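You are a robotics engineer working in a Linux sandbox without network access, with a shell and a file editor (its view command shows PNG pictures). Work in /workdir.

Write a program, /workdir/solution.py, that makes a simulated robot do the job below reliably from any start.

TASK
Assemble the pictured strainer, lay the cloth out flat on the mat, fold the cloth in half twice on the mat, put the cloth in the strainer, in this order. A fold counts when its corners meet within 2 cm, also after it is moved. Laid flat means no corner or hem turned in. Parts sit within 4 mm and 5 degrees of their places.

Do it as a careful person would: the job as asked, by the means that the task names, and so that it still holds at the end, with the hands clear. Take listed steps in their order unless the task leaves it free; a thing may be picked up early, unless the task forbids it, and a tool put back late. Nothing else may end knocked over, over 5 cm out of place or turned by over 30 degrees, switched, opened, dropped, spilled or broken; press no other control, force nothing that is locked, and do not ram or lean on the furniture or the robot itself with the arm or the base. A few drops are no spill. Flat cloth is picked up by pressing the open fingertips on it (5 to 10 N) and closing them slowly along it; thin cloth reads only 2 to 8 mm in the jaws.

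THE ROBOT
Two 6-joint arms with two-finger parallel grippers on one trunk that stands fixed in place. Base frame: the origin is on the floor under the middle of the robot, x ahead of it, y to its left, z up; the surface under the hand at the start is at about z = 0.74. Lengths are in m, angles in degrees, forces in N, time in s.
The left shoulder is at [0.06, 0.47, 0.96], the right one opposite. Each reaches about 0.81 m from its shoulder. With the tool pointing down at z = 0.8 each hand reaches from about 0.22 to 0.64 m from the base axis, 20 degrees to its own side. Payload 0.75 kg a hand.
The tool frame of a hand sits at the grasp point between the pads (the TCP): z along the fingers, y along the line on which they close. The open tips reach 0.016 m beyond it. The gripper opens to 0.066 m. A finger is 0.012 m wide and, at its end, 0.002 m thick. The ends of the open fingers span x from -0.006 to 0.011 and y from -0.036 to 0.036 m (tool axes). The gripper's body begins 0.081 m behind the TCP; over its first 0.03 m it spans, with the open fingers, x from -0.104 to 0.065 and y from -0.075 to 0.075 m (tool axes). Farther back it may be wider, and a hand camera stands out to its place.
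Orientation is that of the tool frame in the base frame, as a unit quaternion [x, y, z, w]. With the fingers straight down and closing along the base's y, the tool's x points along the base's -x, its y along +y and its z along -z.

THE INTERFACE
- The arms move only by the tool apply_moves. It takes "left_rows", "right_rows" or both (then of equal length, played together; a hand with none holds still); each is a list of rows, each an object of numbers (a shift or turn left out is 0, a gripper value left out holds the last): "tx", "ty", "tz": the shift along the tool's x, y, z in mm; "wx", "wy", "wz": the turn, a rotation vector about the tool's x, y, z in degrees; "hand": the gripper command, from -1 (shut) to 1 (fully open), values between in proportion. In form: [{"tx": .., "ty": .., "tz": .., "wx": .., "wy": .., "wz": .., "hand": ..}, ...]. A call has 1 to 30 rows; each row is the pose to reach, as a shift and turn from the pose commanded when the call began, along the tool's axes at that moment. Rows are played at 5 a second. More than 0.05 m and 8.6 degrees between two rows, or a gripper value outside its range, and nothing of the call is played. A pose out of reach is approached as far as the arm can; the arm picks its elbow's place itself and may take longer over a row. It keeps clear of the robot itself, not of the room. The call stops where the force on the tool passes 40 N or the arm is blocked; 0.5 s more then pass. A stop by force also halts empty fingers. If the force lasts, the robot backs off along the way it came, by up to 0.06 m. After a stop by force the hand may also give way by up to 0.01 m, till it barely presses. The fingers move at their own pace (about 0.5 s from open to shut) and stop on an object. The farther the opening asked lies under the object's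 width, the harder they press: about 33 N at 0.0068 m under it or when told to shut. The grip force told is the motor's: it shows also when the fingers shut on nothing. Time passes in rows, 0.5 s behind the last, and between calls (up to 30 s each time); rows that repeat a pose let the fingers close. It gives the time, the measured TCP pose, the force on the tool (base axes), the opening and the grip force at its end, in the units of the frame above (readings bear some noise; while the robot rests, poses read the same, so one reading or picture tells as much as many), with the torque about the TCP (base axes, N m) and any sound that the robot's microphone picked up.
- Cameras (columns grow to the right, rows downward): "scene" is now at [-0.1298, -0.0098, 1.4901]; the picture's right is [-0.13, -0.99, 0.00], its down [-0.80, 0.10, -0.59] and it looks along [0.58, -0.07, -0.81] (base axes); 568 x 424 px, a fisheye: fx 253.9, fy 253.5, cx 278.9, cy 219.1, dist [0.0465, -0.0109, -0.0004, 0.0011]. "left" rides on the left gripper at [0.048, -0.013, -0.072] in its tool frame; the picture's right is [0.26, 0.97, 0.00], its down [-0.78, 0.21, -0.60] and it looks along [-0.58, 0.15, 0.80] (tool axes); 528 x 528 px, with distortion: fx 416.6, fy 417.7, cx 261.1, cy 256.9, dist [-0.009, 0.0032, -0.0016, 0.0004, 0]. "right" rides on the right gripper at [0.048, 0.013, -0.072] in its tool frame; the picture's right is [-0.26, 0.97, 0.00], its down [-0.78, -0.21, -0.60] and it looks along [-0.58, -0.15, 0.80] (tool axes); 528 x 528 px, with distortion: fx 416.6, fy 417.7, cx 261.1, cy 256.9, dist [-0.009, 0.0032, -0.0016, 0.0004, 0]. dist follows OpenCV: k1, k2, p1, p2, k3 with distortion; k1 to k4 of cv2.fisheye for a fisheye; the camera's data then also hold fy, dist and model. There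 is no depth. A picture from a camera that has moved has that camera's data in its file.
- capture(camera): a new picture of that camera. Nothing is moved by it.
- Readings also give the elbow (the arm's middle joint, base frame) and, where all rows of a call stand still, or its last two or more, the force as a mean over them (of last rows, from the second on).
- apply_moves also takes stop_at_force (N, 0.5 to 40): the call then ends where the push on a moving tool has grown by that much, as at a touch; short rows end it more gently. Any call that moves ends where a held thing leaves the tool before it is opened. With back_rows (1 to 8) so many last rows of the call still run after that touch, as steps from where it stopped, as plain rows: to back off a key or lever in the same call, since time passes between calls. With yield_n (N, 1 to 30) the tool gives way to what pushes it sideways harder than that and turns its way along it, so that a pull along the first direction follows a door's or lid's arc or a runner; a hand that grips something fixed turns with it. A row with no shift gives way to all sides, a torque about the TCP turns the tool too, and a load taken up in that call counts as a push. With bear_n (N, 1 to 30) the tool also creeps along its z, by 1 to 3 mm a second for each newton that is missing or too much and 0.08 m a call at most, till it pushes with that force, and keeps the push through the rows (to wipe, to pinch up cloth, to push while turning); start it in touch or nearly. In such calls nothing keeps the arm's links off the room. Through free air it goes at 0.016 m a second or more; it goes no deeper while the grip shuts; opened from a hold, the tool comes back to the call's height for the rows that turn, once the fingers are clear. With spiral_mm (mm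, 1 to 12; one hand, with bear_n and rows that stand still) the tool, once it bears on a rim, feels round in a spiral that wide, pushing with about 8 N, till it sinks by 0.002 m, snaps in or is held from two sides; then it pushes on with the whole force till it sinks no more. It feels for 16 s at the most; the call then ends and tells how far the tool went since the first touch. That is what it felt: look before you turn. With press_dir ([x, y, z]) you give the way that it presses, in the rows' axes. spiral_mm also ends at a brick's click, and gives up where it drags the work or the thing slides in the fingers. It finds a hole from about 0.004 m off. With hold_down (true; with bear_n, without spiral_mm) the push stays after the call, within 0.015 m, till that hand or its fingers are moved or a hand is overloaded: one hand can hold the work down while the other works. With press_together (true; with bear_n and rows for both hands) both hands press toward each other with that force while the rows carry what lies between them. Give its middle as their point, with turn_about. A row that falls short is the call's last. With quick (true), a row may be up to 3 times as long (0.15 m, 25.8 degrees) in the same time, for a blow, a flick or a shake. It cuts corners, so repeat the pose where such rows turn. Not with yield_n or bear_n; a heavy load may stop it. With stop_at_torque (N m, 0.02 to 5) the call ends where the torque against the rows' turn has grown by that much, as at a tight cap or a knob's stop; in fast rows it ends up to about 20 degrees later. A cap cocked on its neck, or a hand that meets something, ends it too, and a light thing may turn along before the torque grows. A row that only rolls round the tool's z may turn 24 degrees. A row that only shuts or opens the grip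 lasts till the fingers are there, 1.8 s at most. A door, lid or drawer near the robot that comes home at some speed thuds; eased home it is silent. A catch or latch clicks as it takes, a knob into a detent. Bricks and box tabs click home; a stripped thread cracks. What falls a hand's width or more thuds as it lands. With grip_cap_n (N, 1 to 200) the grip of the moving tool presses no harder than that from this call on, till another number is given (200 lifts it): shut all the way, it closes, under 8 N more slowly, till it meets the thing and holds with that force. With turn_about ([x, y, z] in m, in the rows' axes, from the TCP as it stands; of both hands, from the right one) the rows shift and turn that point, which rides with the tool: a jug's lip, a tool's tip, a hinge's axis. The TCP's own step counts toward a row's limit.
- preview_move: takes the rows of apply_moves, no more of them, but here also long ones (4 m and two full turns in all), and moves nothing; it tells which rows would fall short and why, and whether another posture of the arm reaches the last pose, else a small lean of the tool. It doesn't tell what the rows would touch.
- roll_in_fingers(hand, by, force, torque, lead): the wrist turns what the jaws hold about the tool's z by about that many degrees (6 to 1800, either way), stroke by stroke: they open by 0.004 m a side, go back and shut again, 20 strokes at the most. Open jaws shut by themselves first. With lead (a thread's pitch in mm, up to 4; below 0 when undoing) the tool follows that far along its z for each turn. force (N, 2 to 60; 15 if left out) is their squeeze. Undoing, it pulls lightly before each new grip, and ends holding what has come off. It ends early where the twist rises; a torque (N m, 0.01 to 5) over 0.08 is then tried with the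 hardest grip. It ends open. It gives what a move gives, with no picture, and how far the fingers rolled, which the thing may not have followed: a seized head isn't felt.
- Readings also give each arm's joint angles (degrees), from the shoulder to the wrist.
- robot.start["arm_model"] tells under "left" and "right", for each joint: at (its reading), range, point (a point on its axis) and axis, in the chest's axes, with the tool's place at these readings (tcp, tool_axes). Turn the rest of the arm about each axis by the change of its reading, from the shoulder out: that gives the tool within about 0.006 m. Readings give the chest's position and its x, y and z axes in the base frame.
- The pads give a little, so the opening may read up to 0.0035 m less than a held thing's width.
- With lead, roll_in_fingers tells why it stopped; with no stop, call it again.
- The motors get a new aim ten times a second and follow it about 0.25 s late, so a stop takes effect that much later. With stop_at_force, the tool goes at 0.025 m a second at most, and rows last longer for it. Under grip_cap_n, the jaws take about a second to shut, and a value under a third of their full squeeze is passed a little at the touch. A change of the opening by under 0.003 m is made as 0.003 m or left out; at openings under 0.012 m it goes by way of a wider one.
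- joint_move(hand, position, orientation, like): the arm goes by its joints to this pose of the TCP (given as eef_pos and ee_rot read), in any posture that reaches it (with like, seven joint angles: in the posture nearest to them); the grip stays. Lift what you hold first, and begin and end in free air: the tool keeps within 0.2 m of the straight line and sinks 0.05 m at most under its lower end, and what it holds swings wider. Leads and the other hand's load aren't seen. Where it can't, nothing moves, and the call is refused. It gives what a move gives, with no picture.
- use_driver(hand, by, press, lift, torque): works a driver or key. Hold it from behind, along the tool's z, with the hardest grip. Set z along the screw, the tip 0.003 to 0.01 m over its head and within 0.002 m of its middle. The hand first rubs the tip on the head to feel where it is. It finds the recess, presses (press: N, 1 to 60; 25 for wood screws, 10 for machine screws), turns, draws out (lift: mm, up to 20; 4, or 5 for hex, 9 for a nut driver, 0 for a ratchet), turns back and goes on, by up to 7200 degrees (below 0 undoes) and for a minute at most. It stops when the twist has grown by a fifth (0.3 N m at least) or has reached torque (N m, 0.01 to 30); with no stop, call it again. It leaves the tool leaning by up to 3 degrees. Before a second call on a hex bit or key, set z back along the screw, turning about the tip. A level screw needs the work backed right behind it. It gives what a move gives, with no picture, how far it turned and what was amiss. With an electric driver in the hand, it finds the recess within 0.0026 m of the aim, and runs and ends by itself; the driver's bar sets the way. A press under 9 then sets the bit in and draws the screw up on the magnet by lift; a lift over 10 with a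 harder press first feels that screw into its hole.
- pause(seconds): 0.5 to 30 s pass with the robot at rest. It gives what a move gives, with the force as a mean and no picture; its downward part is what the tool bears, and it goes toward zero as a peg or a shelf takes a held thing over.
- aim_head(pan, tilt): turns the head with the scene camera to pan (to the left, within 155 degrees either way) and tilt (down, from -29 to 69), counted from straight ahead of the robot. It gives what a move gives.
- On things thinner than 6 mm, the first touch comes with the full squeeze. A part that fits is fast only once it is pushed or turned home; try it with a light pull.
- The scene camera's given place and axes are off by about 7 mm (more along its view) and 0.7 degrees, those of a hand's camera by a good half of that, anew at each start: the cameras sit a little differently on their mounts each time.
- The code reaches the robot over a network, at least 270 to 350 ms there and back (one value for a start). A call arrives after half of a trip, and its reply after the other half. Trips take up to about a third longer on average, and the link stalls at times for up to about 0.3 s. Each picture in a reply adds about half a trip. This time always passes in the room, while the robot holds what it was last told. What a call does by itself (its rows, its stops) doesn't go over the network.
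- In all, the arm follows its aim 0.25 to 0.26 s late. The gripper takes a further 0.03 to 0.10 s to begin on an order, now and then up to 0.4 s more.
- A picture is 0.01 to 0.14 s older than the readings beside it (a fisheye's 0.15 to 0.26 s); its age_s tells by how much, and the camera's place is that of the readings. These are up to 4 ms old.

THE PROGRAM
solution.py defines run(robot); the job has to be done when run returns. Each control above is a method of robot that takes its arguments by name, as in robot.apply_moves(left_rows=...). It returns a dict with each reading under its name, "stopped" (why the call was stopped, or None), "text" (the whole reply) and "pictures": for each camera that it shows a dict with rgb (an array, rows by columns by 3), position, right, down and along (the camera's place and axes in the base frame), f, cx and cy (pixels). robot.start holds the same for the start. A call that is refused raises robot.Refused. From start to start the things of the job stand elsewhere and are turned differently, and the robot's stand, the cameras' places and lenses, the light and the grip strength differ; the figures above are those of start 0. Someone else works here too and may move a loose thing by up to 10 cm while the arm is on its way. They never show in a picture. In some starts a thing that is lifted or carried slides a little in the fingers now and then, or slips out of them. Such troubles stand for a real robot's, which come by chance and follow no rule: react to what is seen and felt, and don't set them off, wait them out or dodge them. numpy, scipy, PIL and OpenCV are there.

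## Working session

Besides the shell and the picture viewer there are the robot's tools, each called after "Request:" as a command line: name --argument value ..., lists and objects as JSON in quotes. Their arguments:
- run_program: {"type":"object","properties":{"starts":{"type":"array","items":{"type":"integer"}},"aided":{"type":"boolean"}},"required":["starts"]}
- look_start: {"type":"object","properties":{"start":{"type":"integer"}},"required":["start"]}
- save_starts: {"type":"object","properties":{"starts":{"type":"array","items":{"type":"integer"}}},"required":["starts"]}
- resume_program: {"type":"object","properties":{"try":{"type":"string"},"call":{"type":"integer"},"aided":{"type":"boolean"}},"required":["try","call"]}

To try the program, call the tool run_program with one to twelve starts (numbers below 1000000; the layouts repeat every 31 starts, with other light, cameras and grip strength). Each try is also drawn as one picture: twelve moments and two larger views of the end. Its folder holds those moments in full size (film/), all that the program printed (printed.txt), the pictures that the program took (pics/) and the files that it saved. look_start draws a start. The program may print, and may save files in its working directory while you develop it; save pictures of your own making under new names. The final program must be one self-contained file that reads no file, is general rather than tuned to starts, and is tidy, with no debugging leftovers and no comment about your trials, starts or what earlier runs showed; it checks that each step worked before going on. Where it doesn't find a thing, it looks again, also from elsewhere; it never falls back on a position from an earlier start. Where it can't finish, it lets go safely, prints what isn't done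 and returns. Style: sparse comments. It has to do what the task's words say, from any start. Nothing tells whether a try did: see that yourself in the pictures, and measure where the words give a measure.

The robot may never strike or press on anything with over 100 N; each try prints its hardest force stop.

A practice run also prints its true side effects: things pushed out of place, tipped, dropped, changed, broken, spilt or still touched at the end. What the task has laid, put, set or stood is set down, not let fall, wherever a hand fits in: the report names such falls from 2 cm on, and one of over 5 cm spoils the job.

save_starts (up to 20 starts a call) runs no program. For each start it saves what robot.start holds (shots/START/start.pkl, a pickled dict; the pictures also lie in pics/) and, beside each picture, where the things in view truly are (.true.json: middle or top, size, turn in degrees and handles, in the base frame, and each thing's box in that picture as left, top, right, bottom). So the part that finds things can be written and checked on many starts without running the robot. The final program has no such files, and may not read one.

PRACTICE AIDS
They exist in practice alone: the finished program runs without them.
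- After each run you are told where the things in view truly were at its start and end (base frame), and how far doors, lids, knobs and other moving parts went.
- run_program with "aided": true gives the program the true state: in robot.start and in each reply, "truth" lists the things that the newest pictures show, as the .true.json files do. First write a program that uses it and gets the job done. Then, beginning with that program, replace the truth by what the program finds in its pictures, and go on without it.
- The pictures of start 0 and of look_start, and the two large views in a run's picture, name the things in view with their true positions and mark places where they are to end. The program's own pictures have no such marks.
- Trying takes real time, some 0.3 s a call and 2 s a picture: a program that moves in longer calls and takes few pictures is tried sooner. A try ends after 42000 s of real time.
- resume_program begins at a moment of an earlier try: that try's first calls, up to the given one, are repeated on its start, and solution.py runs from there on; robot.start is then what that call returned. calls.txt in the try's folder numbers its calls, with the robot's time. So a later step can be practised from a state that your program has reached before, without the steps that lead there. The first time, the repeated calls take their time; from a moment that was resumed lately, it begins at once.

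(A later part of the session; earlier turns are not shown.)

```bash
cd /workdir && ls && wc -l src/* && cat src/85_dbg.py src/90_main.py
```

```text
QUEUE
an1.py
an10.py
an11.py
an12.py
an13.py
an14.py
an15.py
an16.py
an17.py
an18.py
an19.py
an2.py
an20.py
an21.py
an22.py
an23.py
an24.py
an25.py
an26.py
an27.py
an28.py
an29.py
an3.py
an30.py
an31.py
an32.py
an4.py
an40.py
an41.py
an42.py
an43.py
an44.py
an45.py
an46.py
an47.py
an48.py
an49.py
an5.py
an50.py
an51.py
an52.py
an53.py
an54.py
an55.py
an56.py
an57.py
an58.py
an59.py
an6.py
an60.py
an61.py
an62.py
an63.py
an64.py
an65.py
an66.py
an67.py
an68.py
an7.py
an70.py
an71.py
an72.py
an73.py
an74.py
an75.py
an76.py
an77.py
an78.py
an79.py
an8.py
an80.py
an81.py
an82.py
an83.py
an84.py
an9.py
ba.py
bb.sh
build.py
calls.py
cv1.py
dd.sh
draw
dry.py
dry10.py
dry11.py
dry12.py
dry13.py
dry2.py
dry3.py
dry4.py
dry5.py
dry6.py
dry7.py
dry8.py
dry9.py
ds.py
ds2.py
ed.py
exp
fit1.py
fit2.py
fl.sh
geo.py
held
kin.py
lg.sh
lint.py
mkset.py
mont.py
passes.pkl
pics
pl.py
pp.py
pq.py
pv.py
replay.py
rr.sh
runs
set
shots
show_truth.py
snap.py
solution.py
sp.py
src
src_v008
src_v009
src_v018
src_v019
src_v020
src_v022
src_v023
src_v024
src_v025
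src_v026
src_v033
src_v034
src_v036
src_v037
src_v039
src_v041
src_v043
src_v053
src_v055
src_v056
src_v058
src_v059
src_v060
src_v061
src_v062
src_v065
start0
state
sumr.py
sv.py
t1.py
t10.py
t11.py
t12.py
t2.py
t3.py
t4.py
t5.py
t6.py
t7.py
t8.py
t9.py
t_rails.py
v
x_base.py
zc.py
   213 src/10_core.py
   143 src/15_shapes.py
   378 src/20_arm.py
   138 src/30_calibration.py
   161 src/40_parts.py
   452 src/50_assembly.py
   188 src/60_cloth_vision.py
   350 src/70_cloth.py
   290 src/75_spread.py
   431 src/78_fold.py
   264 src/85_dbg.py
    41 src/90_main.py
  3049 total

# ---- debugging (development builds only)
import pickle, time, os, traceback, gc, ctypes
LIBC = ctypes.CDLL(None); LIBC.mallopt(-3, 131072); LIBC.mallopt(-1, 131072); LIBC.mallopt(-8, 1)
DBG = dict(pics_on=True, zed=None, hems=0, limit=1500, again=900, ease=0, calls=[], notes=[], t=0.0, truth={}, n=0, pics=0, file=None, draw=os.environ.get('DRAW'))
P = {}
VARIANTS = {}
np.set_printoptions(suppress=True, precision=4, linewidth=200)


def dbg(*a):
    if DBG['file'] is None:
        DBG['file'] = open(os.environ.get('DBGLOG', 'dbg.txt'), 'w')
    print(f"[{DBG['n']} {DBG['t']:.0f}s p{DBG['pics']}]", *[np.round(x, 4) if isinstance(x, (float, np.ndarray)) else x for x in a], file=DBG['file'], flush=True)


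def note(tag, **k):
    DBG['notes'].append((tag, DBG['n'], k))


def dbg_view(view):
    view.index = DBG['pics']
    note('view', index=view.index, T=view.T, arm=view.arm.name if view.arm else None, cloth=DBG['truth'].get('cloth'))


def dbg_play(rig, paths, forces, last):
    if rig.stopped:
        dbg('STOPPED', rig.stopped)
    for arm in paths:
        if last:
            note('play', arm=arm.name, goal=arm.goal, q=arm.q, aim=arm.aim, way=arm.way, bias=arm.bias, n=len(paths[arm]), force=(forces or {}).get(arm), T=arm.tool(), G=arm.tool(arm.goal), width=arm.width)


def dbg_fit(pairs, T, seen, agree):
    if DBG['draw']:
        ims = {}
        for (shape, view), e in zip(pairs, seen):
            k = 3 if view.fisheye else 1.5
            if view not in ims:
                ims[view] = cv2.resize(np.ascontiguousarray(view.raw[..., ::-1]), None, fx=k, fy=k, interpolation=cv2.INTER_CUBIC)
            for pts, col in ((shape.outline(view, T)[1], (255, 0, 0)), (e[1], (0, 0, 255))):
                for u in pts:
                    cv2.circle(ims[view], tuple(int(x) for x in np.clip(((u + .5) * k - .5) * 8, -9999, 99999)), 9, col, -1, cv2.LINE_AA, 3)
        DBG['fits'] = DBG.get('fits', 0) + 1
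        for view, im in ims.items():
            cv2.putText(im, f'{agree:.2f}', (5, 40), 0, 0.8, (0, 255, 255), 2)
            cv2.imwrite(f"{DBG['draw']}/fit_{DBG['fits']:03d}_{view.index:03d}.png", im)


def mm(d):
    return np.round(np.asarray(d) * ([1000] * 3 + [57.3] * 3)[:np.shape(d)[-1]], 1)


def dbg_image(name, im):
    if DBG['draw']:
        cv2.imwrite(f"{DBG['draw']}/{name}_{DBG['pics']:03d}.png", im)


def truth(name):
    return DBG['truth'].get(name)


class Recorder:
    def __init__(s, robot):
        s.robot, s.start, s.Refused = robot, robot.start, robot.Refused
        s.keep(robot.start)

    def keep(s, r):
        DBG['t'] = r.get('time_s', DBG['t'])
        names = {t['name'] for t in r.get('truth') or []}
        for n in names:
            DBG['truth'][n] = [t for t in r['truth'] if t['name'] == n]

    def __getattr__(s, name):
        def call(**k):
            try:
                r = getattr(s.robot, name)(**k)
            except s.Refused as e:
                DBG['calls'].append((name, k, str(e))); dbg('REFUSED', name, e)
                raise
            if name == 'capture':
                gc.collect(); LIBC.malloc_trim(0)
            DBG['n'] += 1; DBG["pics"] += len(r.get("pictures", {})); s.keep(r)
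            DBG['calls'].append((name, k, {a: (b if a != 'pictures' else {c: {x: y for x, y in p.items() if x != 'rgb'} for c, p in b.items()}) for a, b in r.items()}))
            if 'sound' in r['text'] or 'heard' in r['text']:
                dbg('SOUND', [l for l in r['text'].split('\n') if 'sound' in l or 'heard' in l])
            return r
        return call


def recorded(fn):
    def run(robot):
        t0 = time.process_time()
        if not robot.start['time_s']:
            P.update(VARIANTS.get(which(robot), {})); dbg('VARIANT', P)
        try:
            fn(Recorder(robot))
        except Overtime:
            dbg('OVERTIME')
        except BaseException:
            dbg(traceback.format_exc())
            raise
        finally:
            dbg('cpu', time.process_time() - t0)
            if not os.environ.get('DBGLOG'):
                pickle.dump((robot.start, DBG['calls'], DBG['notes']), open('log.pkl', 'wb'))
    return run



def last_force(arm):
    return [c for c in DBG['calls'] if not isinstance(c[2], str)][-1][2].get(arm.name + '_ft_force')


def dbg_sight(s):
    note('sight', views=[v.index for v in s.views], centre=s.plan.points[s.plan.shape[0] // 2, s.plan.shape[1] // 2], cloth=DBG['truth'].get('cloth'))
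    if DBG['draw']:
        ims = []
        for v in s.views:
            rgb, seen = s.plan.map(v, v.rgb)
            im = np.ascontiguousarray(np.uint8(np.clip(rgb * seen[..., None], 0, 255))[..., ::-1])
            c = np.round(s.plan.cell(s.outline)).astype(int)
            im[c[:, 0], c[:, 1]] = (255, 0, 0)
            ims.append(im[::-1, ::-1])
        cv2.imwrite(f"{DBG['draw']}/sight_{DBG['pics']:03d}.png", np.hstack(ims))


SIGS = {0: (.275, .09, 1.066), 1: (.363, .208, 1.044), 2: (.418, .251, .985), 3: (.281, .069, 1.068), 4: (.328, .13, .984), 5: (.343, .087, 1.006), 6: (.333, .12, 1.039), 7: (.328, .132, 1.026), 8: (.275, .091, 1.062), 9: (.324, .144, 1.061), 10: (.336, .111, 1.033), 11: (.355, .221, 1.027), 12: (.374, .239, .985), 13: (.322, .146, 1.0), 14: (.321, .15, 1.04), 15: (.261, .126, 1.073)}


def which(robot):
    return min(SIGS, key=lambda s: norm(np.array(SIGS[s]) - robot.start['left_eef_pos']))


def true_corners(mat):
    c = np.array(truth('cloth')[0]['own_corners'])
    return apply(mat, c - truth('mat')[0]['top'])


def show(tag, mat):
    c = true_corners(mat)
    dbg(tag, 'open', truth('cloth')[0]['lies_open'], 'top', truth('cloth')[0]['top_z'], np.round((c - [0, mat[1, 3], MAT_TOP]) * 1000).astype(int).tolist(),
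        'sides', np.round(norm(c - np.roll(c, -1, 0)) * 1000).astype(int))
    return c


def restore(robot):
    import zlib, base64
    states = pickle.loads(zlib.decompress(base64.b64decode(STATES)))
    st = states[min(states, key=lambda k: abs(k - robot.start['time_s']))] if robot.start['time_s'] else states[-1 - which(robot)]
    rig = Rig.__new__(Rig)
    rig.robot, rig.stopped, rig.holding = robot, None, []
    rig.left, rig.right = rig.arms = Arm.__new__(Arm), Arm.__new__(Arm)
    rig.scene_error, rig.scene_balance = st['scene']
    for arm, name in zip(rig.arms, ('left', 'right')):
        arm.lens = (np.array([417., 417.]), np.array([261., 257.]))
        arm.__dict__.update(st['arms'][name])
    rig.rest(0.5)
    for arm in rig.arms:
        arm.goal, arm.lost = arm.q, True
    DBG['truth'] = {**st['truth'], **DBG['truth']}
    dbg('restored', st['start'])
    note('cal', mat=st['mat'], cams={a.name: (a.balance, a.fingers) for a in rig.arms} | {'scene': (rig.scene_balance, None)}, true_mat=np.array(truth('mat')[0]['top']))
    return rig, st['mat'], st['sieve']



def dbg_cloth(tag, work, pairs=None):
    if not truth('cloth'):
        return
    c = true_corners(work.mat)
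    DBG['corners'] = c
    if pairs is None:
        return show(tag, work.mat)
    dbg(tag, 'open', truth('cloth')[0]['lies_open'], 'gaps', [(mm(c[a] - c[b]).round().astype(int).tolist(), int(round((c[a, 2] - MAT_TOP) * 1000))) for a, b in pairs],
        'most', int(1000 * norm(c[:, None] - c[None]).max()), mm(c - [0, work.mat[1, 3], MAT_TOP]).round().astype(int).tolist())


def dbg_ids(work, p, count=1):
    return np.argsort(norm(true_corners(work.mat)[:, :2] - p[:2]))[:count].tolist() if truth('cloth') else [0] * count


def dbg_off(work, p):
    return int(1000 * norm(true_corners(work.mat)[:, :2] - p[:2]).min()) if truth('cloth') else -1


def dbg_widths(work):
    return [round(arm.width * 1000, 1) for arm in work.rig.arms]


class Overtime(Exception):
    pass


def dbg_time():
    if DBG['t'] > DBG['limit'] or os.path.exists('/workdir/STOP'):
        raise Overtime


def dbg_pairs(work, crease, closing):
    """Each corner on one side of the crease with the corner nearest to its mirror image."""
    if not truth('cloth'):
        return []
    c, n = true_corners(work.mat), toward(closing)
    side = (c - crease) @ n
    order = np.argsort(side)
    mirror = c - 2 * side[:, None] * n
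    a, b = order[:2]; p, q = order[2:]
    return [(a, p), (b, q)] if norm(mirror[a] - c[p]) + norm(mirror[b] - c[q]) < norm(mirror[a] - c[q]) + norm(mirror[b] - c[p]) else [(a, q), (b, p)]


def dbg_flat(work):
    c = true_corners(work.mat)
    return truth('cloth')[0]['lies_open'] >= 0.94 and norm(c - np.roll(c, -1, 0)).min() > 0.244 and np.ptp(norm(c - np.roll(c, -1, 0))) < 0.025


def dbg_mark(work, quad):
    if truth('cloth'):
        nl, nr, fr, fl = [dbg_ids(work, p)[0] for p in quad]
        DBG['zed'] = (nl, fl), (nr, fr)
        dbg_cloth('marked', work)


def dbg_layers(tag, work):
    """Held pair, free pair (top minus bottom), held minus free, heights from the bottom layer up."""
    if not truth('cloth') or not DBG['zed']:
        return dbg('Z', tag, dbg_widths(work))
    c = true_corners(work.mat)
    (hb, ht), (fb, ft) = DBG['zed']
    i = lambda v: np.round(np.asarray(v) * 1000).astype(int).tolist()
    held, free = (c[hb] + c[ht]) / 2, (c[fb] + c[ft]) / 2
    dbg('Z', tag, 'held', i(c[ht] - c[hb]), 'free', i(c[ft] - c[fb]), 'h-f', i(held - free), 'h', i(held[:2] - [work.middle[0] - MAT_HALF, work.middle[1]]),
        'z', i(c[[fb, ft, ht, hb], 2] - MAT_TOP), 'most', int(1000 * norm(c[:, None] - c[None]).max()), dbg_widths(work))


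def dbg_trouble(step):
    def run(*a):
        try:
            return step(*a)
        except Overtime:
            raise
        except Exception as e:
            dbg('TROUBLE', repr(e), [f.name for f in traceback.extract_tb(e.__traceback__)][1:])
            raise
    return run


def dbg_lower_tip(arm):
    return round(1000 * (apply(arm.tool(), [[0, y * (arm.width / 2 + 0.002), TIP] for y in (1, -1)])[:, 2].min() - TABLE), 1)


def dbg_keep(rig, mat, sieve):
    dbg('ASSEMBLED')
    if not os.environ.get('DBGLOG'):
        pickle.dump((DBG['t'], dict(start=which(rig.robot), scene=(rig.scene_error, rig.scene_balance), arms={a.name: dict(a.__dict__) for a in rig.arms},
                                    mat=mat, sieve=sieve, truth=DBG['truth'])), open('state.pkl', 'wb'))
    note('cal', mat=mat, cams={a.name: (a.balance, a.fingers) for a in rig.arms} | {'scene': (rig.scene_balance, None)}, true_mat=truth('mat') and np.array(truth('mat')[0]['top']))


def dbg_bite(work, arm):
    """The corners near the fingertips, in the tool's axes from the tips."""
    if truth('cloth'):
        c = apply(inverse(arm.tool()), true_corners(work.mat)) - [0, 0, TIP]
        dbg('bite', arm.name, np.round(c[norm(c) < 0.06] * 1000).astype(int).tolist())


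# ---------------------------------------------------------------- the job

STEPS = ['assemble the strainer', 'lay the cloth flat', 'fold the cloth twice', 'put the cloth in the strainer']


def do_laundry(work, done):
    """A cloth that does not come out neatly is laid flat again; each time the limits are eased a little."""
    work.last_seen = work.find()
    for ease in (0, 0.001, 0.003, 0.006, 0.02):
        del done[1:]
        ease = max(ease, DBG['ease'])  # DBG
        sight = work.spread(work.last_seen, work.loose)
        dbg_cloth('FLAT', work)  # DBG
        done.append(STEPS[1])
        work.attempt(work.find_strainer)
        sight = work.fold_twice(sight, ease)
        if sight and is_folded(sight, 2, ease):
            done.append(STEPS[2])
            work.attempt(work.find_strainer)
            if work.stow(sight, ease) and work.lies_in_sieve():
                dbg('FINISHED')  # DBG
                return done.append(STEPS[3])
        dbg('AGAIN', ease); DBG.update(limit=DBG['again'])  # DBG
    raise Failed('the cloth did not come out neatly')


def run(robot):
    rig, done = Rig(robot), []
    try:
        mat = calibrate(rig)
        sieve = assemble(rig, mat)
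        done.append(STEPS[0])
        dbg_keep(rig, mat, sieve)  # DBG
        do_laundry(Laundry(rig, mat, sieve), done)
    except (Failed, robot.Refused) as trouble:
        dbg('FAILED', traceback.format_exc())  # DBG
        print(f'Stopped because {trouble}. Not done: {", ".join(STEPS[len(done):])}.')
    with contextlib.suppress(Failed, robot.Refused):
        rig.park()
```

```bash
cd /workdir && cat src/78_fold.py
```

```text
# ---------------------------------------------------------------- folding and stowing the cloth

HALF_SIDE, PLEAT = 0.138, 0.015
# A pinch takes only the top layer, so layers are clamped from the side: how far along and in from their corner, and what the jaws then read.
INSET, BITE = 0.03, 0.024
TWO_LAYERS, FOUR_LAYERS = 0.002, 0.0033
# The lower fingertip's way at the mat's edge: how far inward, how high above the table, and the opening.
SETTING = [(-0.03, 0.15, 0.046), (-0.003, 0.012, 0.046), (0, 0, 0.046)]
SHUTTING = [(0.004 * s, 0.006 + 0.009 * s, 0.046 * (1 - s)) for s in (0, 0.3, 0.6, 0.8, 1)]
# Where the other hand may bear on the cloth to push it there: how far along and in from the clamp.
PUSHES = np.array([(0.026, 0.08), (0.024, 0.092), (0.022, 0.105), (0.022, 0.115), (0.01, 0.115)])
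Push = collections.namedtuple('Push', 'origin shift swing offsets')
# The hands' routes, and the edges of the lower half that each hand's camera expects: a point, the way out across it, and a weight.
Turnover = collections.namedtuple('Turnover', 'routes edges')
OPEN_FINGERS = Shape([[(-12, -48, -30), (12, 48, 16)]], None, spacing=15)
# Lean, pitch and skew of a hand that reaches in from its side.
ATTITUDES = np.array(list(itertools.product(range(10, 61, 5), range(-20, 41, 5), range(-45, 46, 5))), float)
# In the sieve the opened fingers leave by way of the corners, so that none is left drooping.
LEAVING = np.array([(0.001, 0.001, 0.002), (-0.037, -0.007, -0.002), (-0.042, -0.024, 0.018), (-0.042, -0.024, 0.11)])
ARC = np.array([0.08, 0.19, 0.32, 0.46, 0.6, 0.74, 0.87, 0.975, 1])


def landing(end, way, length, drag):
    """A way for the fingertips that lays hanging cloth down so that it trails behind them."""
    s = np.linspace(0, 1, 8)[:, None]
    path = end - way * (length + drag) * (1 - s) + UP * (length - 0.004) * (1 - 0.25 * s - 0.75 * s ** 2.5)
    return [path[0] + UP * 0.03, *path]


def arc(first, last):
    return first + (last - first) * ARC[:, None] + np.sin(np.pi * ARC)[:, None] * UP * 0.105


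def sideways(arm, point, roll, lean, pitch, skew):
    """The pose of a hand that reaches in from its side, with the fingers above each other, rolled over away from the robot."""
    R = spin(-arm.side * skew) @ tool_down(0, lean, -90 * arm.side) @ turn(-UP * arm.side * np.radians(roll)) @ turn([0, np.radians(pitch), 0])
    return pose(point - R[:, 2] * TIP, R)


def finger_at(arm, tip, width, lean, skew):
    """The sideways pose in which the lower fingertip is at tip."""
    T = sideways(arm, tip, 0, lean, 0, skew)
    return shifted(T, T[:3, 1] * np.sign(T[2, 1]) * (width / 2 + 0.002))


def open_hand_gap(T, other):
    ends = apply(other.tool(), [[0, y * (other.width / 2 + 0.003), TIP] for y in (1, -1)])
    return min(hand_gap(T, other.tool()), OPEN_FINGERS.distance(T, ends))


def edge_offset(view, point, way, limit):
    """How far beyond the point on the mat, going that way, the cloth ends; at most limit either way. What the fingers hide does not count."""
    offsets = np.arange(-limit, limit, 0.0005)
    pixels = view.project(at(point, MAT_TOP + 0.003) + np.outer(offsets, way))
    evidence = view.sample((paleness(view) - 0.2) * ~view.dark, pixels)
    return offsets[np.argmax(np.cumsum(evidence) - 100 * np.abs(offsets))]


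def is_folded(sight, times, ease):
    """Whether the footprint is that of the cloth folded once or twice with its edges together, give or take ease."""
    if not sight.found:
        return False
    _, sides, stray = sight.rectangle(0.5)
    dbg('folded?', times, sight.area, np.round(sides * 1000), stray)  # DBG
    short, long = np.sort(sides).reshape(2, 2)
    if times == 1:
        return np.abs(short - 0.1375).max() < 0.0095 + ease and np.abs(long - 0.277).max() < 0.016 + ease and stray < 0.0155 + ease
    return np.abs(sides - 0.1405).max() < 0.015 + ease and stray < 0.019 + ease


class Laundry(Spreading):
    def __init__(self, rig, mat, sieve):
        super().__init__(rig, mat, sieve)
        # The strip's open near corner lies by the mat's left edge, and its far end in both arms' reach.
        self.strip_heading = -9 - 140 * self.middle[1]
        self.strip_place = self.middle + [-0.008, MAT_HALF - 0.012 - (spin(self.strip_heading) @ [INSET - HALF_SIDE, HALF_SIDE / 2, 0])[1], 0]
        self.packet_place = self.middle + [-0.085, MAT_HALF - 0.085, 0]
        # Where the free corners of the folded cloth were left.
        self.loose = None
        self.last_seen = None

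    def see(self, place, radius):
        self.last_seen = self.find(place, radius)
        dbg_layers('seen', self)  # DBG
        return self.last_seen

    def find_strainer(self):
        rig, known = self.rig, self.sieve
        for lean in (-18, 0):
            views = rig.look_at(rig.right, known[:3, 3] + UP * 0.036, 0, lean, 0.38, -0.2)
            seen = find_sieve(views, known[:3, 3], known[2, 3]) if views else None
            if seen is not None:
                dbg('strainer', mm(difference(seen, known)))  # DBG
                self.note_strainer(pose(seen[:3, 3], spin(wrap(heading(seen[:, 0]) - heading(known[:, 0]), 90)) @ known[:3, :3]))
                return True
        return False

    # ------------------------------------------------------------ sliding and clamping

    def sliding_route(self, arm, spot, place, swing, yaw):
        """Cost and poses that draw the open fingertips from the spot to the place, turning them by swing."""
        poses, cost, lean, joints = [], 0, 0, None
        for share in np.linspace(0, 1, 3 + int(abs(swing) / 25)):
            for lean in sorted(range(-48, 49, 4), key=lambda a: abs(a) + 0.5 * abs(a - lean)):
                T = standing(at(spot + (place - spot) * share ** (1 + abs(swing) / 90), MAT_TOP + 0.004), tool_down(yaw + swing * share, lean), 0)
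                q = arm.reach(T, margin=3)
                if (q is not None and (joints is None or np.abs(q - joints).max() < 1) and self.crowding(T) < 0.5
                        and all(open_hand_gap(T, other) > 0.008 for other in self.rig.holding)):
                    break
            else:
                return np.inf, arm, None
            poses, cost, joints = poses + [T], cost + abs(lean), q
        return cost, arm, poses

    def slide(self, origin, shift, swing, offsets=np.zeros((1, 3))):
        """Shift the folded cloth and turn it about the origin, with a free hand at the first of the offsets that it reaches."""
        for offset in offsets:
            options = (self.sliding_route(arm, origin + offset, origin + shift + spin(swing) @ offset, swing, yaw)
                       for arm in self.rig.arms if arm not in self.rig.holding for yaw in range(0, 360, 20))
            for cost, arm, poses in sorted(options, key=lambda option: option[0]):
                if poses and self.way_up({arm: poses[0]}) and self.way_up({arm: poses[-1]}):
                    dbg('slide', arm.name, cost, offset, shift, swing, np.round(poses[-1][:3, 0], 1))  # DBG
                    return self.drag({arm: poses}, FULL_OPEN)
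        return False

    def scoop_route(self, quad, inset, overlap, radius=np.inf):
        """Poses that set the left hand's lower finger on the table beside the mat, inset from the cloth's near left corner, and shut the hand.

        Also returns the hand's skew, and the slide that makes the cloth overlap the finger, on a curve of that radius.
        """
        arm, out, along = self.rig.left, self.mat[:3, 1], unit(quad[3] - quad[0])
        rim, inward, wanted = quad[0] + along * inset, spin(-90) @ along, np.degrees(0.028 / radius) - heading(along)
        for lean, skew in sorted(itertools.product((55, 50, 45), range(0, 36, 5)), key=lambda a: abs(a[1] - wanted) - 3 * a[0]):
            gap = (MAT_HALF + 0.003 + 0.007 * np.sin(np.radians(skew)) - (rim - self.middle) @ out) / (-inward @ out)
            poses = [finger_at(arm, at(rim + inward * (depth - gap), TABLE + z), width, lean, skew) for depth, z, width in SETTING + SHUTTING]
            if all(arm.reach(T, margin=2) is not None and self.crowding(T) < 0.9 for T in poses):
                dbg('scoop', lean, skew, wanted, gap, tips(poses[-1]), np.degrees(arm.reach(poses[-1], margin=2)).round())  # DBG
                length = gap + overlap
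                return poses, skew, Push(rim, -inward * length, -np.degrees(length / radius), PUSHES @ [along, inward])
        raise Failed('the hand does not reach the mat\'s edge')

    def squeeze(self, route, marks):
        arm = self.rig.left
        path = self.rig.lines({arm: route}, 0.05)[arm]
        return self.rig.play({arm: path}, {arm: np.interp(np.linspace(0, len(marks) - 1, len(path)), range(len(marks)), [mark[2] for mark in marks])})

    def back_out(self, route):
        rig = self.rig
        rig.holding = [arm for arm in rig.holding if arm is rig.right]
        self.squeeze(route[-2:len(SETTING) - 1:-1], SHUTTING[-2::-1])
        rig.move(rig.left, shifted(route[len(SETTING)], [0, 0.045, 0.004]), step=0.012)

    def scoop(self, route, push, least):
        """The right hand slides the cloth off the mat's edge onto the left one's lower finger. That hand shuts, and keeps what reads as all layers.

        Returns its picture from before it shut, or None.
        """
        rig, left = self.rig, self.rig.left
        rig.go({left: route[0]}, SETTING[0][2])
        rig.move(left, route[1], step=0.02)
        rig.settle([left], 0.001, 0.7, 3)
        rig.holding = [left]
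        done = rig.move(left, route[2], step=0.004) and rig.move(left, route[2], force=-3 * UP)
        dbg('set', mm(difference(left.tool(), route[2])), dbg_lower_tip(left))  # DBG
        done = done and self.slide(*push)
        dbg_layers('pushed', self)  # DBG
        view = rig.look(left)
        done = done and self.squeeze(route[len(SETTING):], SHUTTING) and left.width > least
        dbg_layers('clamped', self); dbg_bite(self, left)  # DBG
        return view if done else self.back_out(route)

    def rolling_route(self, arm, start, points, rolls, leans, skews):
        """Sideways poses through the points, as near to the wanted attitudes as the arm and the strainer allow, or None."""
        poses, attitude, joints = [], np.array([leans[0], 0, skews[0]]), arm.reach(start, margin=-3)
        for point, roll, lean, skew in zip(points, rolls, leans, skews):
            costs = np.abs(ATTITUDES - [lean, 0, skew]).sum(1) + ((ATTITUDES - attitude) ** 2).sum(1) / 25
            for attitude in ATTITUDES[np.argsort(costs)[:700]]:
                T = sideways(arm, point, roll, *attitude)
                q = arm.reach(T, margin=2) if self.crowding(T) < 0.7 else None
                if q is not None and q[4] > 0.3 and (joints is None or np.abs(q - joints).max() < 1.3):
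                    break
            else:
                dbg('no side pose', arm.name, point, roll)  # DBG
                return None
            dbg('side', arm.name, point, int(roll), attitude, np.degrees(q).round()) if os.environ.get('LEGS') else None  # DBG
            poses, joints = poses + [T], q
        return poses

    def unclamp(self, arm, route):
        """Open a little on the way to the first pose, draw the fingers out to the second, and rise through the rest."""
        rig = self.rig
        dbg_layers('laid', self)  # DBG
        rig.holding = []
        path = rig.lines({arm: route[:1]}, 0.003)[arm]
        rig.play({arm: path}, {arm: np.linspace(0, 0.016, len(path) + 1)[1:]})
        dbg_layers('opened', self)  # DBG
        rig.move(arm, route[1], step=0.008)
        rig.move(arm, *route[2:], step=0.018)
        dbg_layers('released', self)  # DBG

    # ------------------------------------------------------------ first fold

    def fold_once(self, sight, strip):
        """Lift the cloth by a pleat in each hand, so that both halves hang, and lay it down with the fold toward the robot."""
        rig, quad = self.rig, sight.rectangle()[0]
        ends = [near + unit(far - near) * min(norm(far - near) / 2, HALF_SIDE) for near, far in (quad[[0, 3]], quad[[1, 2]])]
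        along, middle = unit(ends[0] - ends[1]), np.mean(ends, 0)
        pinches = {arm: Pinch(end - along * arm.side * 0.025, heading(along) + 90, 0.04) for arm, end in zip(rig.arms, ends)}
        path = landing(strip - AWAY * (SIDE / 4 - PLEAT) + UP * 0.009, -AWAY, HALF_SIDE - PLEAT, 0.025)
        path = [middle + UP * 0.04, *np.linspace(at(middle, path[0][2]), path[0], 4), *path[1:]]
        swings = np.clip((np.arange(len(path)) - 1) / 3, 0, 1) * wrap(90 - heading(along))
        routes = {arm: [p + spin(s) @ (pinch.spot - middle) for p, s in zip(path, swings)] for arm, pinch in pinches.items()}
        turns = dict.fromkeys(pinches, swings)
        poses = self.choose(pinches, routes, turns)[1]
        if not poses:
            raise Failed('the hands do not reach across the cloth')
        dbg_mark(self, quad)  # DBG
        if not (self.pinch(pinches, poses) and self.carry(part(routes, 0, 2), step=0.018) and self.carry(part(routes, 2, 5), part(turns, 2, 5), 0.018)):
            return False
        rig.rest(0.8)
        dbg_layers('lifted', self)  # DBG
        return self.lay(part(routes, 5), -AWAY, SWEEP)

    # ------------------------------------------------------------ second fold

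    def strip_errors(self, quad):
        """How far the strip must be shifted and turned to lie in its place, with the fold to the right."""
        lengthwise = max(quad[0] + quad[3] - quad[1] - quad[2], quad[2] + quad[3] - quad[0] - quad[1], key=norm)
        return at(self.strip_place - quad.mean(0), 0), (self.strip_heading - heading(lengthwise) + 45) % 180 - 45

    def turn_strip(self, sight):
        quad = sight.quad()
        middle, (shift, swing) = quad.mean(0), self.strip_errors(quad)
        shares = np.linspace(0, 1, int(abs(swing) / 15) + 3)
        dbg('turn strip', mm(shift), swing)  # DBG
        for length in np.copysign(0.075, swing - 25) * np.array([1, -1]):
            offset = spin(self.strip_heading - swing) @ [length, -0.025, 0]
            with contextlib.suppress(Failed):
                return self.draw({self.rig.left: middle - offset, self.rig.right: middle + offset}, middle + np.outer(shares, shift), swing * shares)
        return self.slide(middle, shift, swing)

    def corner_route(self, start, skew, end, along):
        """Poses that roll the corner in the left hand over along the strip and lay it down at the end, and then take the hand away."""
        last, s = at(end, MAT_TOP + 0.016), np.minimum(ARC / ARC[-2], 1)
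        away = [last + spin(90) @ along * out + UP * z for out, z in ((-0.003, 0.005), (0.026, 0.006), (0.032, 0.03), (0.032, 0.07), (0.032, 0.11))]
        leans, skews = [60] * 6 + [55, 50, 50, 50, 50, 45, 40, 35], skew - 2 * (skew + heading(along)) * np.r_[s, [1] * 5]
        # Just before the end, the hand turns its camera toward the far hem.
        skews[len(ARC) - 3:len(ARC) - 1] -= [10, 20]
        for roll in (180, 165, 150):
            rolls = roll * np.r_[s + 0.08 * np.sin(2 * np.pi * s), 1, 1, 0.9, 0.8, 0.7]
            route = self.rolling_route(self.rig.left, start, [*arc(tips(start), last), *away], rolls, leans, skews)
            if route:
                dbg('turnover', roll, int(skews[-1]), -90 - int(heading(route[-6][:3, 2])), int(norm(upright(route[-6])[0])), last)  # DBG
                return route
        raise Failed('the hands do not reach across the cloth')

    def pinch_fold(self, view, expected, skew):
        """While the left hand holds its corner, the right one pinches the hem by the fold. Returns how both are to turn the cloth over."""
        (left, right), sight = self.rig.arms, self.look(expected.mean(0), 0.17)
        if not sight.found:
            return None
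        quad, held = sight.fitted(expected), left.tool(left.goal)
        clamp, along = tips(held), unit(quad[2] + quad[3] - quad[0] - quad[1])
        out = spin(90) @ along
        hem, width = INSET + edge_offset(view, clamp - along * INSET - out * 0.005, -along, 0.009), (clamp - quad[1]) @ out
        travel, spot = along * (2 * HALF_SIDE - 2 * hem), clamp + along * (0.025 - hem) + out * (0.016 - width)
        dbg('pulled', mm(quad - [0, self.middle[1], 0])[:, :2].tolist(), mm(quad[1] - expected[1])[:2], mm([along, out] @ (clamp - quad[1])), heading(expected[3] - expected[0]), heading(along)); dbg_cloth('pulled', self)  # DBG
        dbg('hem', hem, 'width', width)  # DBG
        if abs(width - 0.116) > 0.014:
            return None
        end = clamp + travel - out * 0.004
        route = self.corner_route(held, skew, end, along)
        pinches = {right: Pinch(spot, heading(along), 0.034, 0.014, slack=15, creep=0.005)}
        points = arc(at(spot, MAT_TOP + 0.013), at(spot + travel, MAT_TOP + 0.014))
        # Taut cloth leaves the lower half alone, but it must be slack when it is let go.
        points[-1] += out * 0.007
        poses = self.choose(pinches, {right: points})[1]
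        planned = poses and self.pinch(pinches, poses) and self.plan({right: right.tool(right.goal)}, {right: points})[1]
        dbg_layers('both', self)  # DBG
        edges = {left: [(end + along * (hem + 0.003) - out * 0.011, along, 1), (end + along * 0.015 + out * 0.023, out, 0.5)],
                 right: [(end + along * 0.01 - out * (width - 0.002), -out, 0.5)]}
        return planned and Turnover({left: route} | planned, edges)

    def turn_over(self, routes, edges):
        """Stop just short of the end, where each hand's camera finds an edge of the lower half, and come down on that."""
        rig, (left, right), last = self.rig, self.rig.arms, len(ARC) - 1
        if not (rig.follow(part(routes, 0, last), 0.014) and left.width > EMPTY):
            return False
        views = {arm: rig.look(arm) for arm in edges}
        shift = sum(way * weight * edge_offset(views[arm], point, way, 0.015) for arm in edges for point, way, weight in edges[arm])
        dbg('aim', mm([edge_offset(views[arm], point, way, 0.015) for arm in edges for point, way, weight in edges[arm]])); dbg_layers('hover', self)  # DBG
        routes = {arm: [shifted(T, shift) for T in route[last:]] for arm, route in routes.items()}
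        if not rig.follow(part(routes, 0, 1), 0.01):
            return False
        rig.settle(rig.arms, 0.002, 1, 1)
        dbg_layers('over', self)  # DBG
        rig.play({right: [right.goal] * 3}, {right: [0.01, 0.02, 0.03]})
        T = routes[right][0]
        rig.move(right, standing(at(tips(T), MAT_TOP + 0.005), T[:3, :3], 0.03), step=0.004, force=-3 * UP)
        self.unclamp(left, routes[left][1:])
        self.withdraw([right])
        return True

    def fold_again(self, sight, least):
        """Clamp the strip's open near corner, pinch the other near corner, and lay both on the far ones."""
        quad, turnover = sight.quad(), None
        clamp, skew, push = self.scoop_route(quad, INSET, 0.013, 0.2)
        view = self.scoop(clamp, push, least)
        if not view:
            return False
        with contextlib.suppress(Failed):
            turnover = self.pinch_fold(view, push.origin + push.shift + (quad - push.origin) @ spin(push.swing).T, skew)
        return self.turn_over(*turnover) if turnover else self.back_out(clamp)

    def pat(self, sight, corner):
        quad = sight.quad()
        outward = unit(quad[corner] - quad.mean(0))
        return self.smooth_singly(Pinch(quad[corner] - outward * 0.018, heading(outward), 0, slack=90, press=5), 0.013)

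    def fold_twice(self, sight, ease):
        """Returns the sight of the folded cloth, or None if it has to be laid flat again."""
        strip = self.place - AWAY * 0.03
        done = self.attempt(self.fold_once, sight, strip)
        sight = self.see(strip, 0.17 if done else 0.19)
        self.loose, tolerance = sight.quad()[3] if done else None, 0.8
        for rounds in range(7):
            if not is_folded(sight, 1, max(ease, 0.003) if rounds else ease):
                break
            shift, swing = self.strip_errors(sight.quad())
            dbg('strip errors', mm(shift), swing)  # DBG
            if max(abs(shift[0]) / 0.015, abs(shift[1] - 0.002 * swing) / 0.009, abs(swing) / 5) < tolerance:
                done, tolerance = self.attempt(self.fold_again, sight, TWO_LAYERS - ease / 20), 0.6
                sight = self.see(sight.middle + toward(self.strip_heading) * 0.068 + [0, 0.02, 0], 0.12) if done else self.see(sight.middle, 0.17)
            else:
                self.attempt(self.turn_strip, sight)
                sight, tolerance = self.see(self.strip_place, 0.17), tolerance + 0.2
            self.loose = sight.quad()[3]
        if sight.area > 0.36:
            return None
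        for corner in (2, 3):
            self.attempt(self.pat, sight, corner)
        return self.see(sight.middle, 0.12)

    # ------------------------------------------------------------ stowing

    def ways_into_sieve(self, start, skew, inset):
        """The left hand's route that hangs the cloth up with its free corners to the right, and the right hand's that takes it there into the sieve."""
        (left, right), first, aloft = self.rig.arms, tips(start), np.array([0.43, 0.04, 1.0])
        s = np.linspace(0, 1, 7)[1:]
        up = self.rolling_route(left, start, first + (aloft - first) * np.c_[s ** 2, s ** 2, s], 90 * s ** 2, 55 - 35 * s, skew * (1 - s))
        if not up:
            raise Failed('the hand does not get the cloth up')
        taken = sideways(right, apply(up[-1], [inset - BITE, 0, TIP + 0.015]), 90, 55, 0, 0)
        slant = wrap(heading(self.sieve[:, 0]), 90)
        way = toward(slant - 135)
        path = landing(self.sieve[:3, 3] + way * 0.052 + UP * (MESH_HEIGHT + 0.018), way, 0.157, 0.02)
        points = [*np.linspace(tips(taken), path[0] + UP * 0.02, 5)[1:], *path[1:]]
        points += list(path[-1] + LEAVING @ spin(slant).T)
        s = np.clip(np.arange(1, len(points) + 1) / 4, 0, 1)
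        # In this attitude the cloth bends across its diagonal, which does not shift the layers on each other.
        down = self.rolling_route(right, taken, points, 90 - 50 * s, 55 - 10 * s, slant * s)
        if not down:
            raise Failed('the hand does not reach into the strainer')
        dbg('leans', [int(norm(upright(T)[0])) for T in up + down], int(heading(down[-5][:3, 2])), hand_gap(up[-1], taken))  # DBG
        return up, [taken, *down]

    def hand_over(self, taken, least):
        rig, (left, right) = self.rig, self.rig.arms
        rig.go({right: backed(taken, 0.06)})
        rig.settle(rig.arms, 0.002, 1, 2)
        dbg_layers('offered', self); dbg_bite(self, left)  # DBG
        if not (rig.move(right, taken, step=0.012) and rig.grip([right], 0) and right.width > least):
            dbg_layers('missed', self)  # DBG
            rig.grip([right], FULL_OPEN)
            rig.move(right, backed(taken, 0.06))
            rig.park(right)
            return False
        dbg_layers('clamped', self); dbg_bite(self, right)  # DBG
        rig.holding = [right]
        rig.grip([left], 0.03)
        rig.move(left, shifted(left.tool(left.goal), [0, 0.04, 0.04]), step=0.015)
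        rig.park(left)
        return True

    def lift_into_sieve(self, sight, least):
        """Clamp the cloth by its stack of free corners, pass it to the right hand, and lay it into the sieve."""
        rig, inset = self.rig, 0.046
        clamp, skew, push = self.scoop_route(sight.quad(), inset, 0.016)
        up, down = self.ways_into_sieve(clamp[-1], skew, inset)
        if not self.scoop(clamp, push, least):
            return False
        rig.park(rig.right)
        if not (rig.move(rig.left, *up, step=0.018) and self.hand_over(down[0], least) and rig.move(rig.right, *down[1:5], step=0.018)):
            return False
        rig.rest(0.8)
        dbg_layers('hung', self)  # DBG
        if not (self.has_cloth() and rig.move(rig.right, *down[5:-4], step=0.016) and self.has_cloth()):
            return False
        self.unclamp(rig.right, down[-4:])
        return True

    def stow(self, sight, ease):
        """Bring the folded cloth to the mat's left edge, free corners first, and lift it into the sieve. True if it was let go there."""
        tolerance = 0.8
        for rounds in range(8):
            quad = sight.quad()
            middle, self.loose = quad.mean(0), min(quad, key=lambda p: norm(p - self.loose))
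            if not is_folded(sight, 2, max(ease, 0.003) if rounds else ease):
                return False
            shift, swing = at(self.packet_place - middle, 0), wrap(135 - heading(self.loose - middle))
            dbg('packet errors', mm(shift), swing)  # DBG
            if max(norm(shift) / 0.013, abs(swing) / 7) < tolerance:
                if self.attempt(self.lift_into_sieve, sight, FOUR_LAYERS - ease / 20):
                    return True
                tolerance = 0.6
            elif self.attempt(self.slide, middle, shift, swing):
                self.loose, middle, tolerance = self.packet_place + spin(swing) @ (self.loose - middle), self.packet_place, tolerance + 0.2
            sight = self.see(middle, 0.12)
        return False

    def lies_in_sieve(self):
        sight = self.see(self.sieve[:3, 3], 0.12)
        is_folded(sight, 2, 0)  # DBG
        if square_distance(self.sieve, sight.outline).max() < 0.108:
            self.attempt(self.pat, sight, 1)
            sight = self.see(self.sieve[:3, 3], 0.12)
            [self.rig.look_at(self.rig.right, sight.quad()[1] + [0.015, 0.015, 0.004], yaw, 0, 0.16, -0.2) for yaw in (15,)]  # DBG
        dbg('in sieve', square_distance(self.sieve, sight.outline).max(), sight.area, is_folded(sight, 2, 0))  # DBG
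        return square_distance(self.sieve, sight.outline).max() < 0.108 and 0.19 < sight.area < 0.34
```

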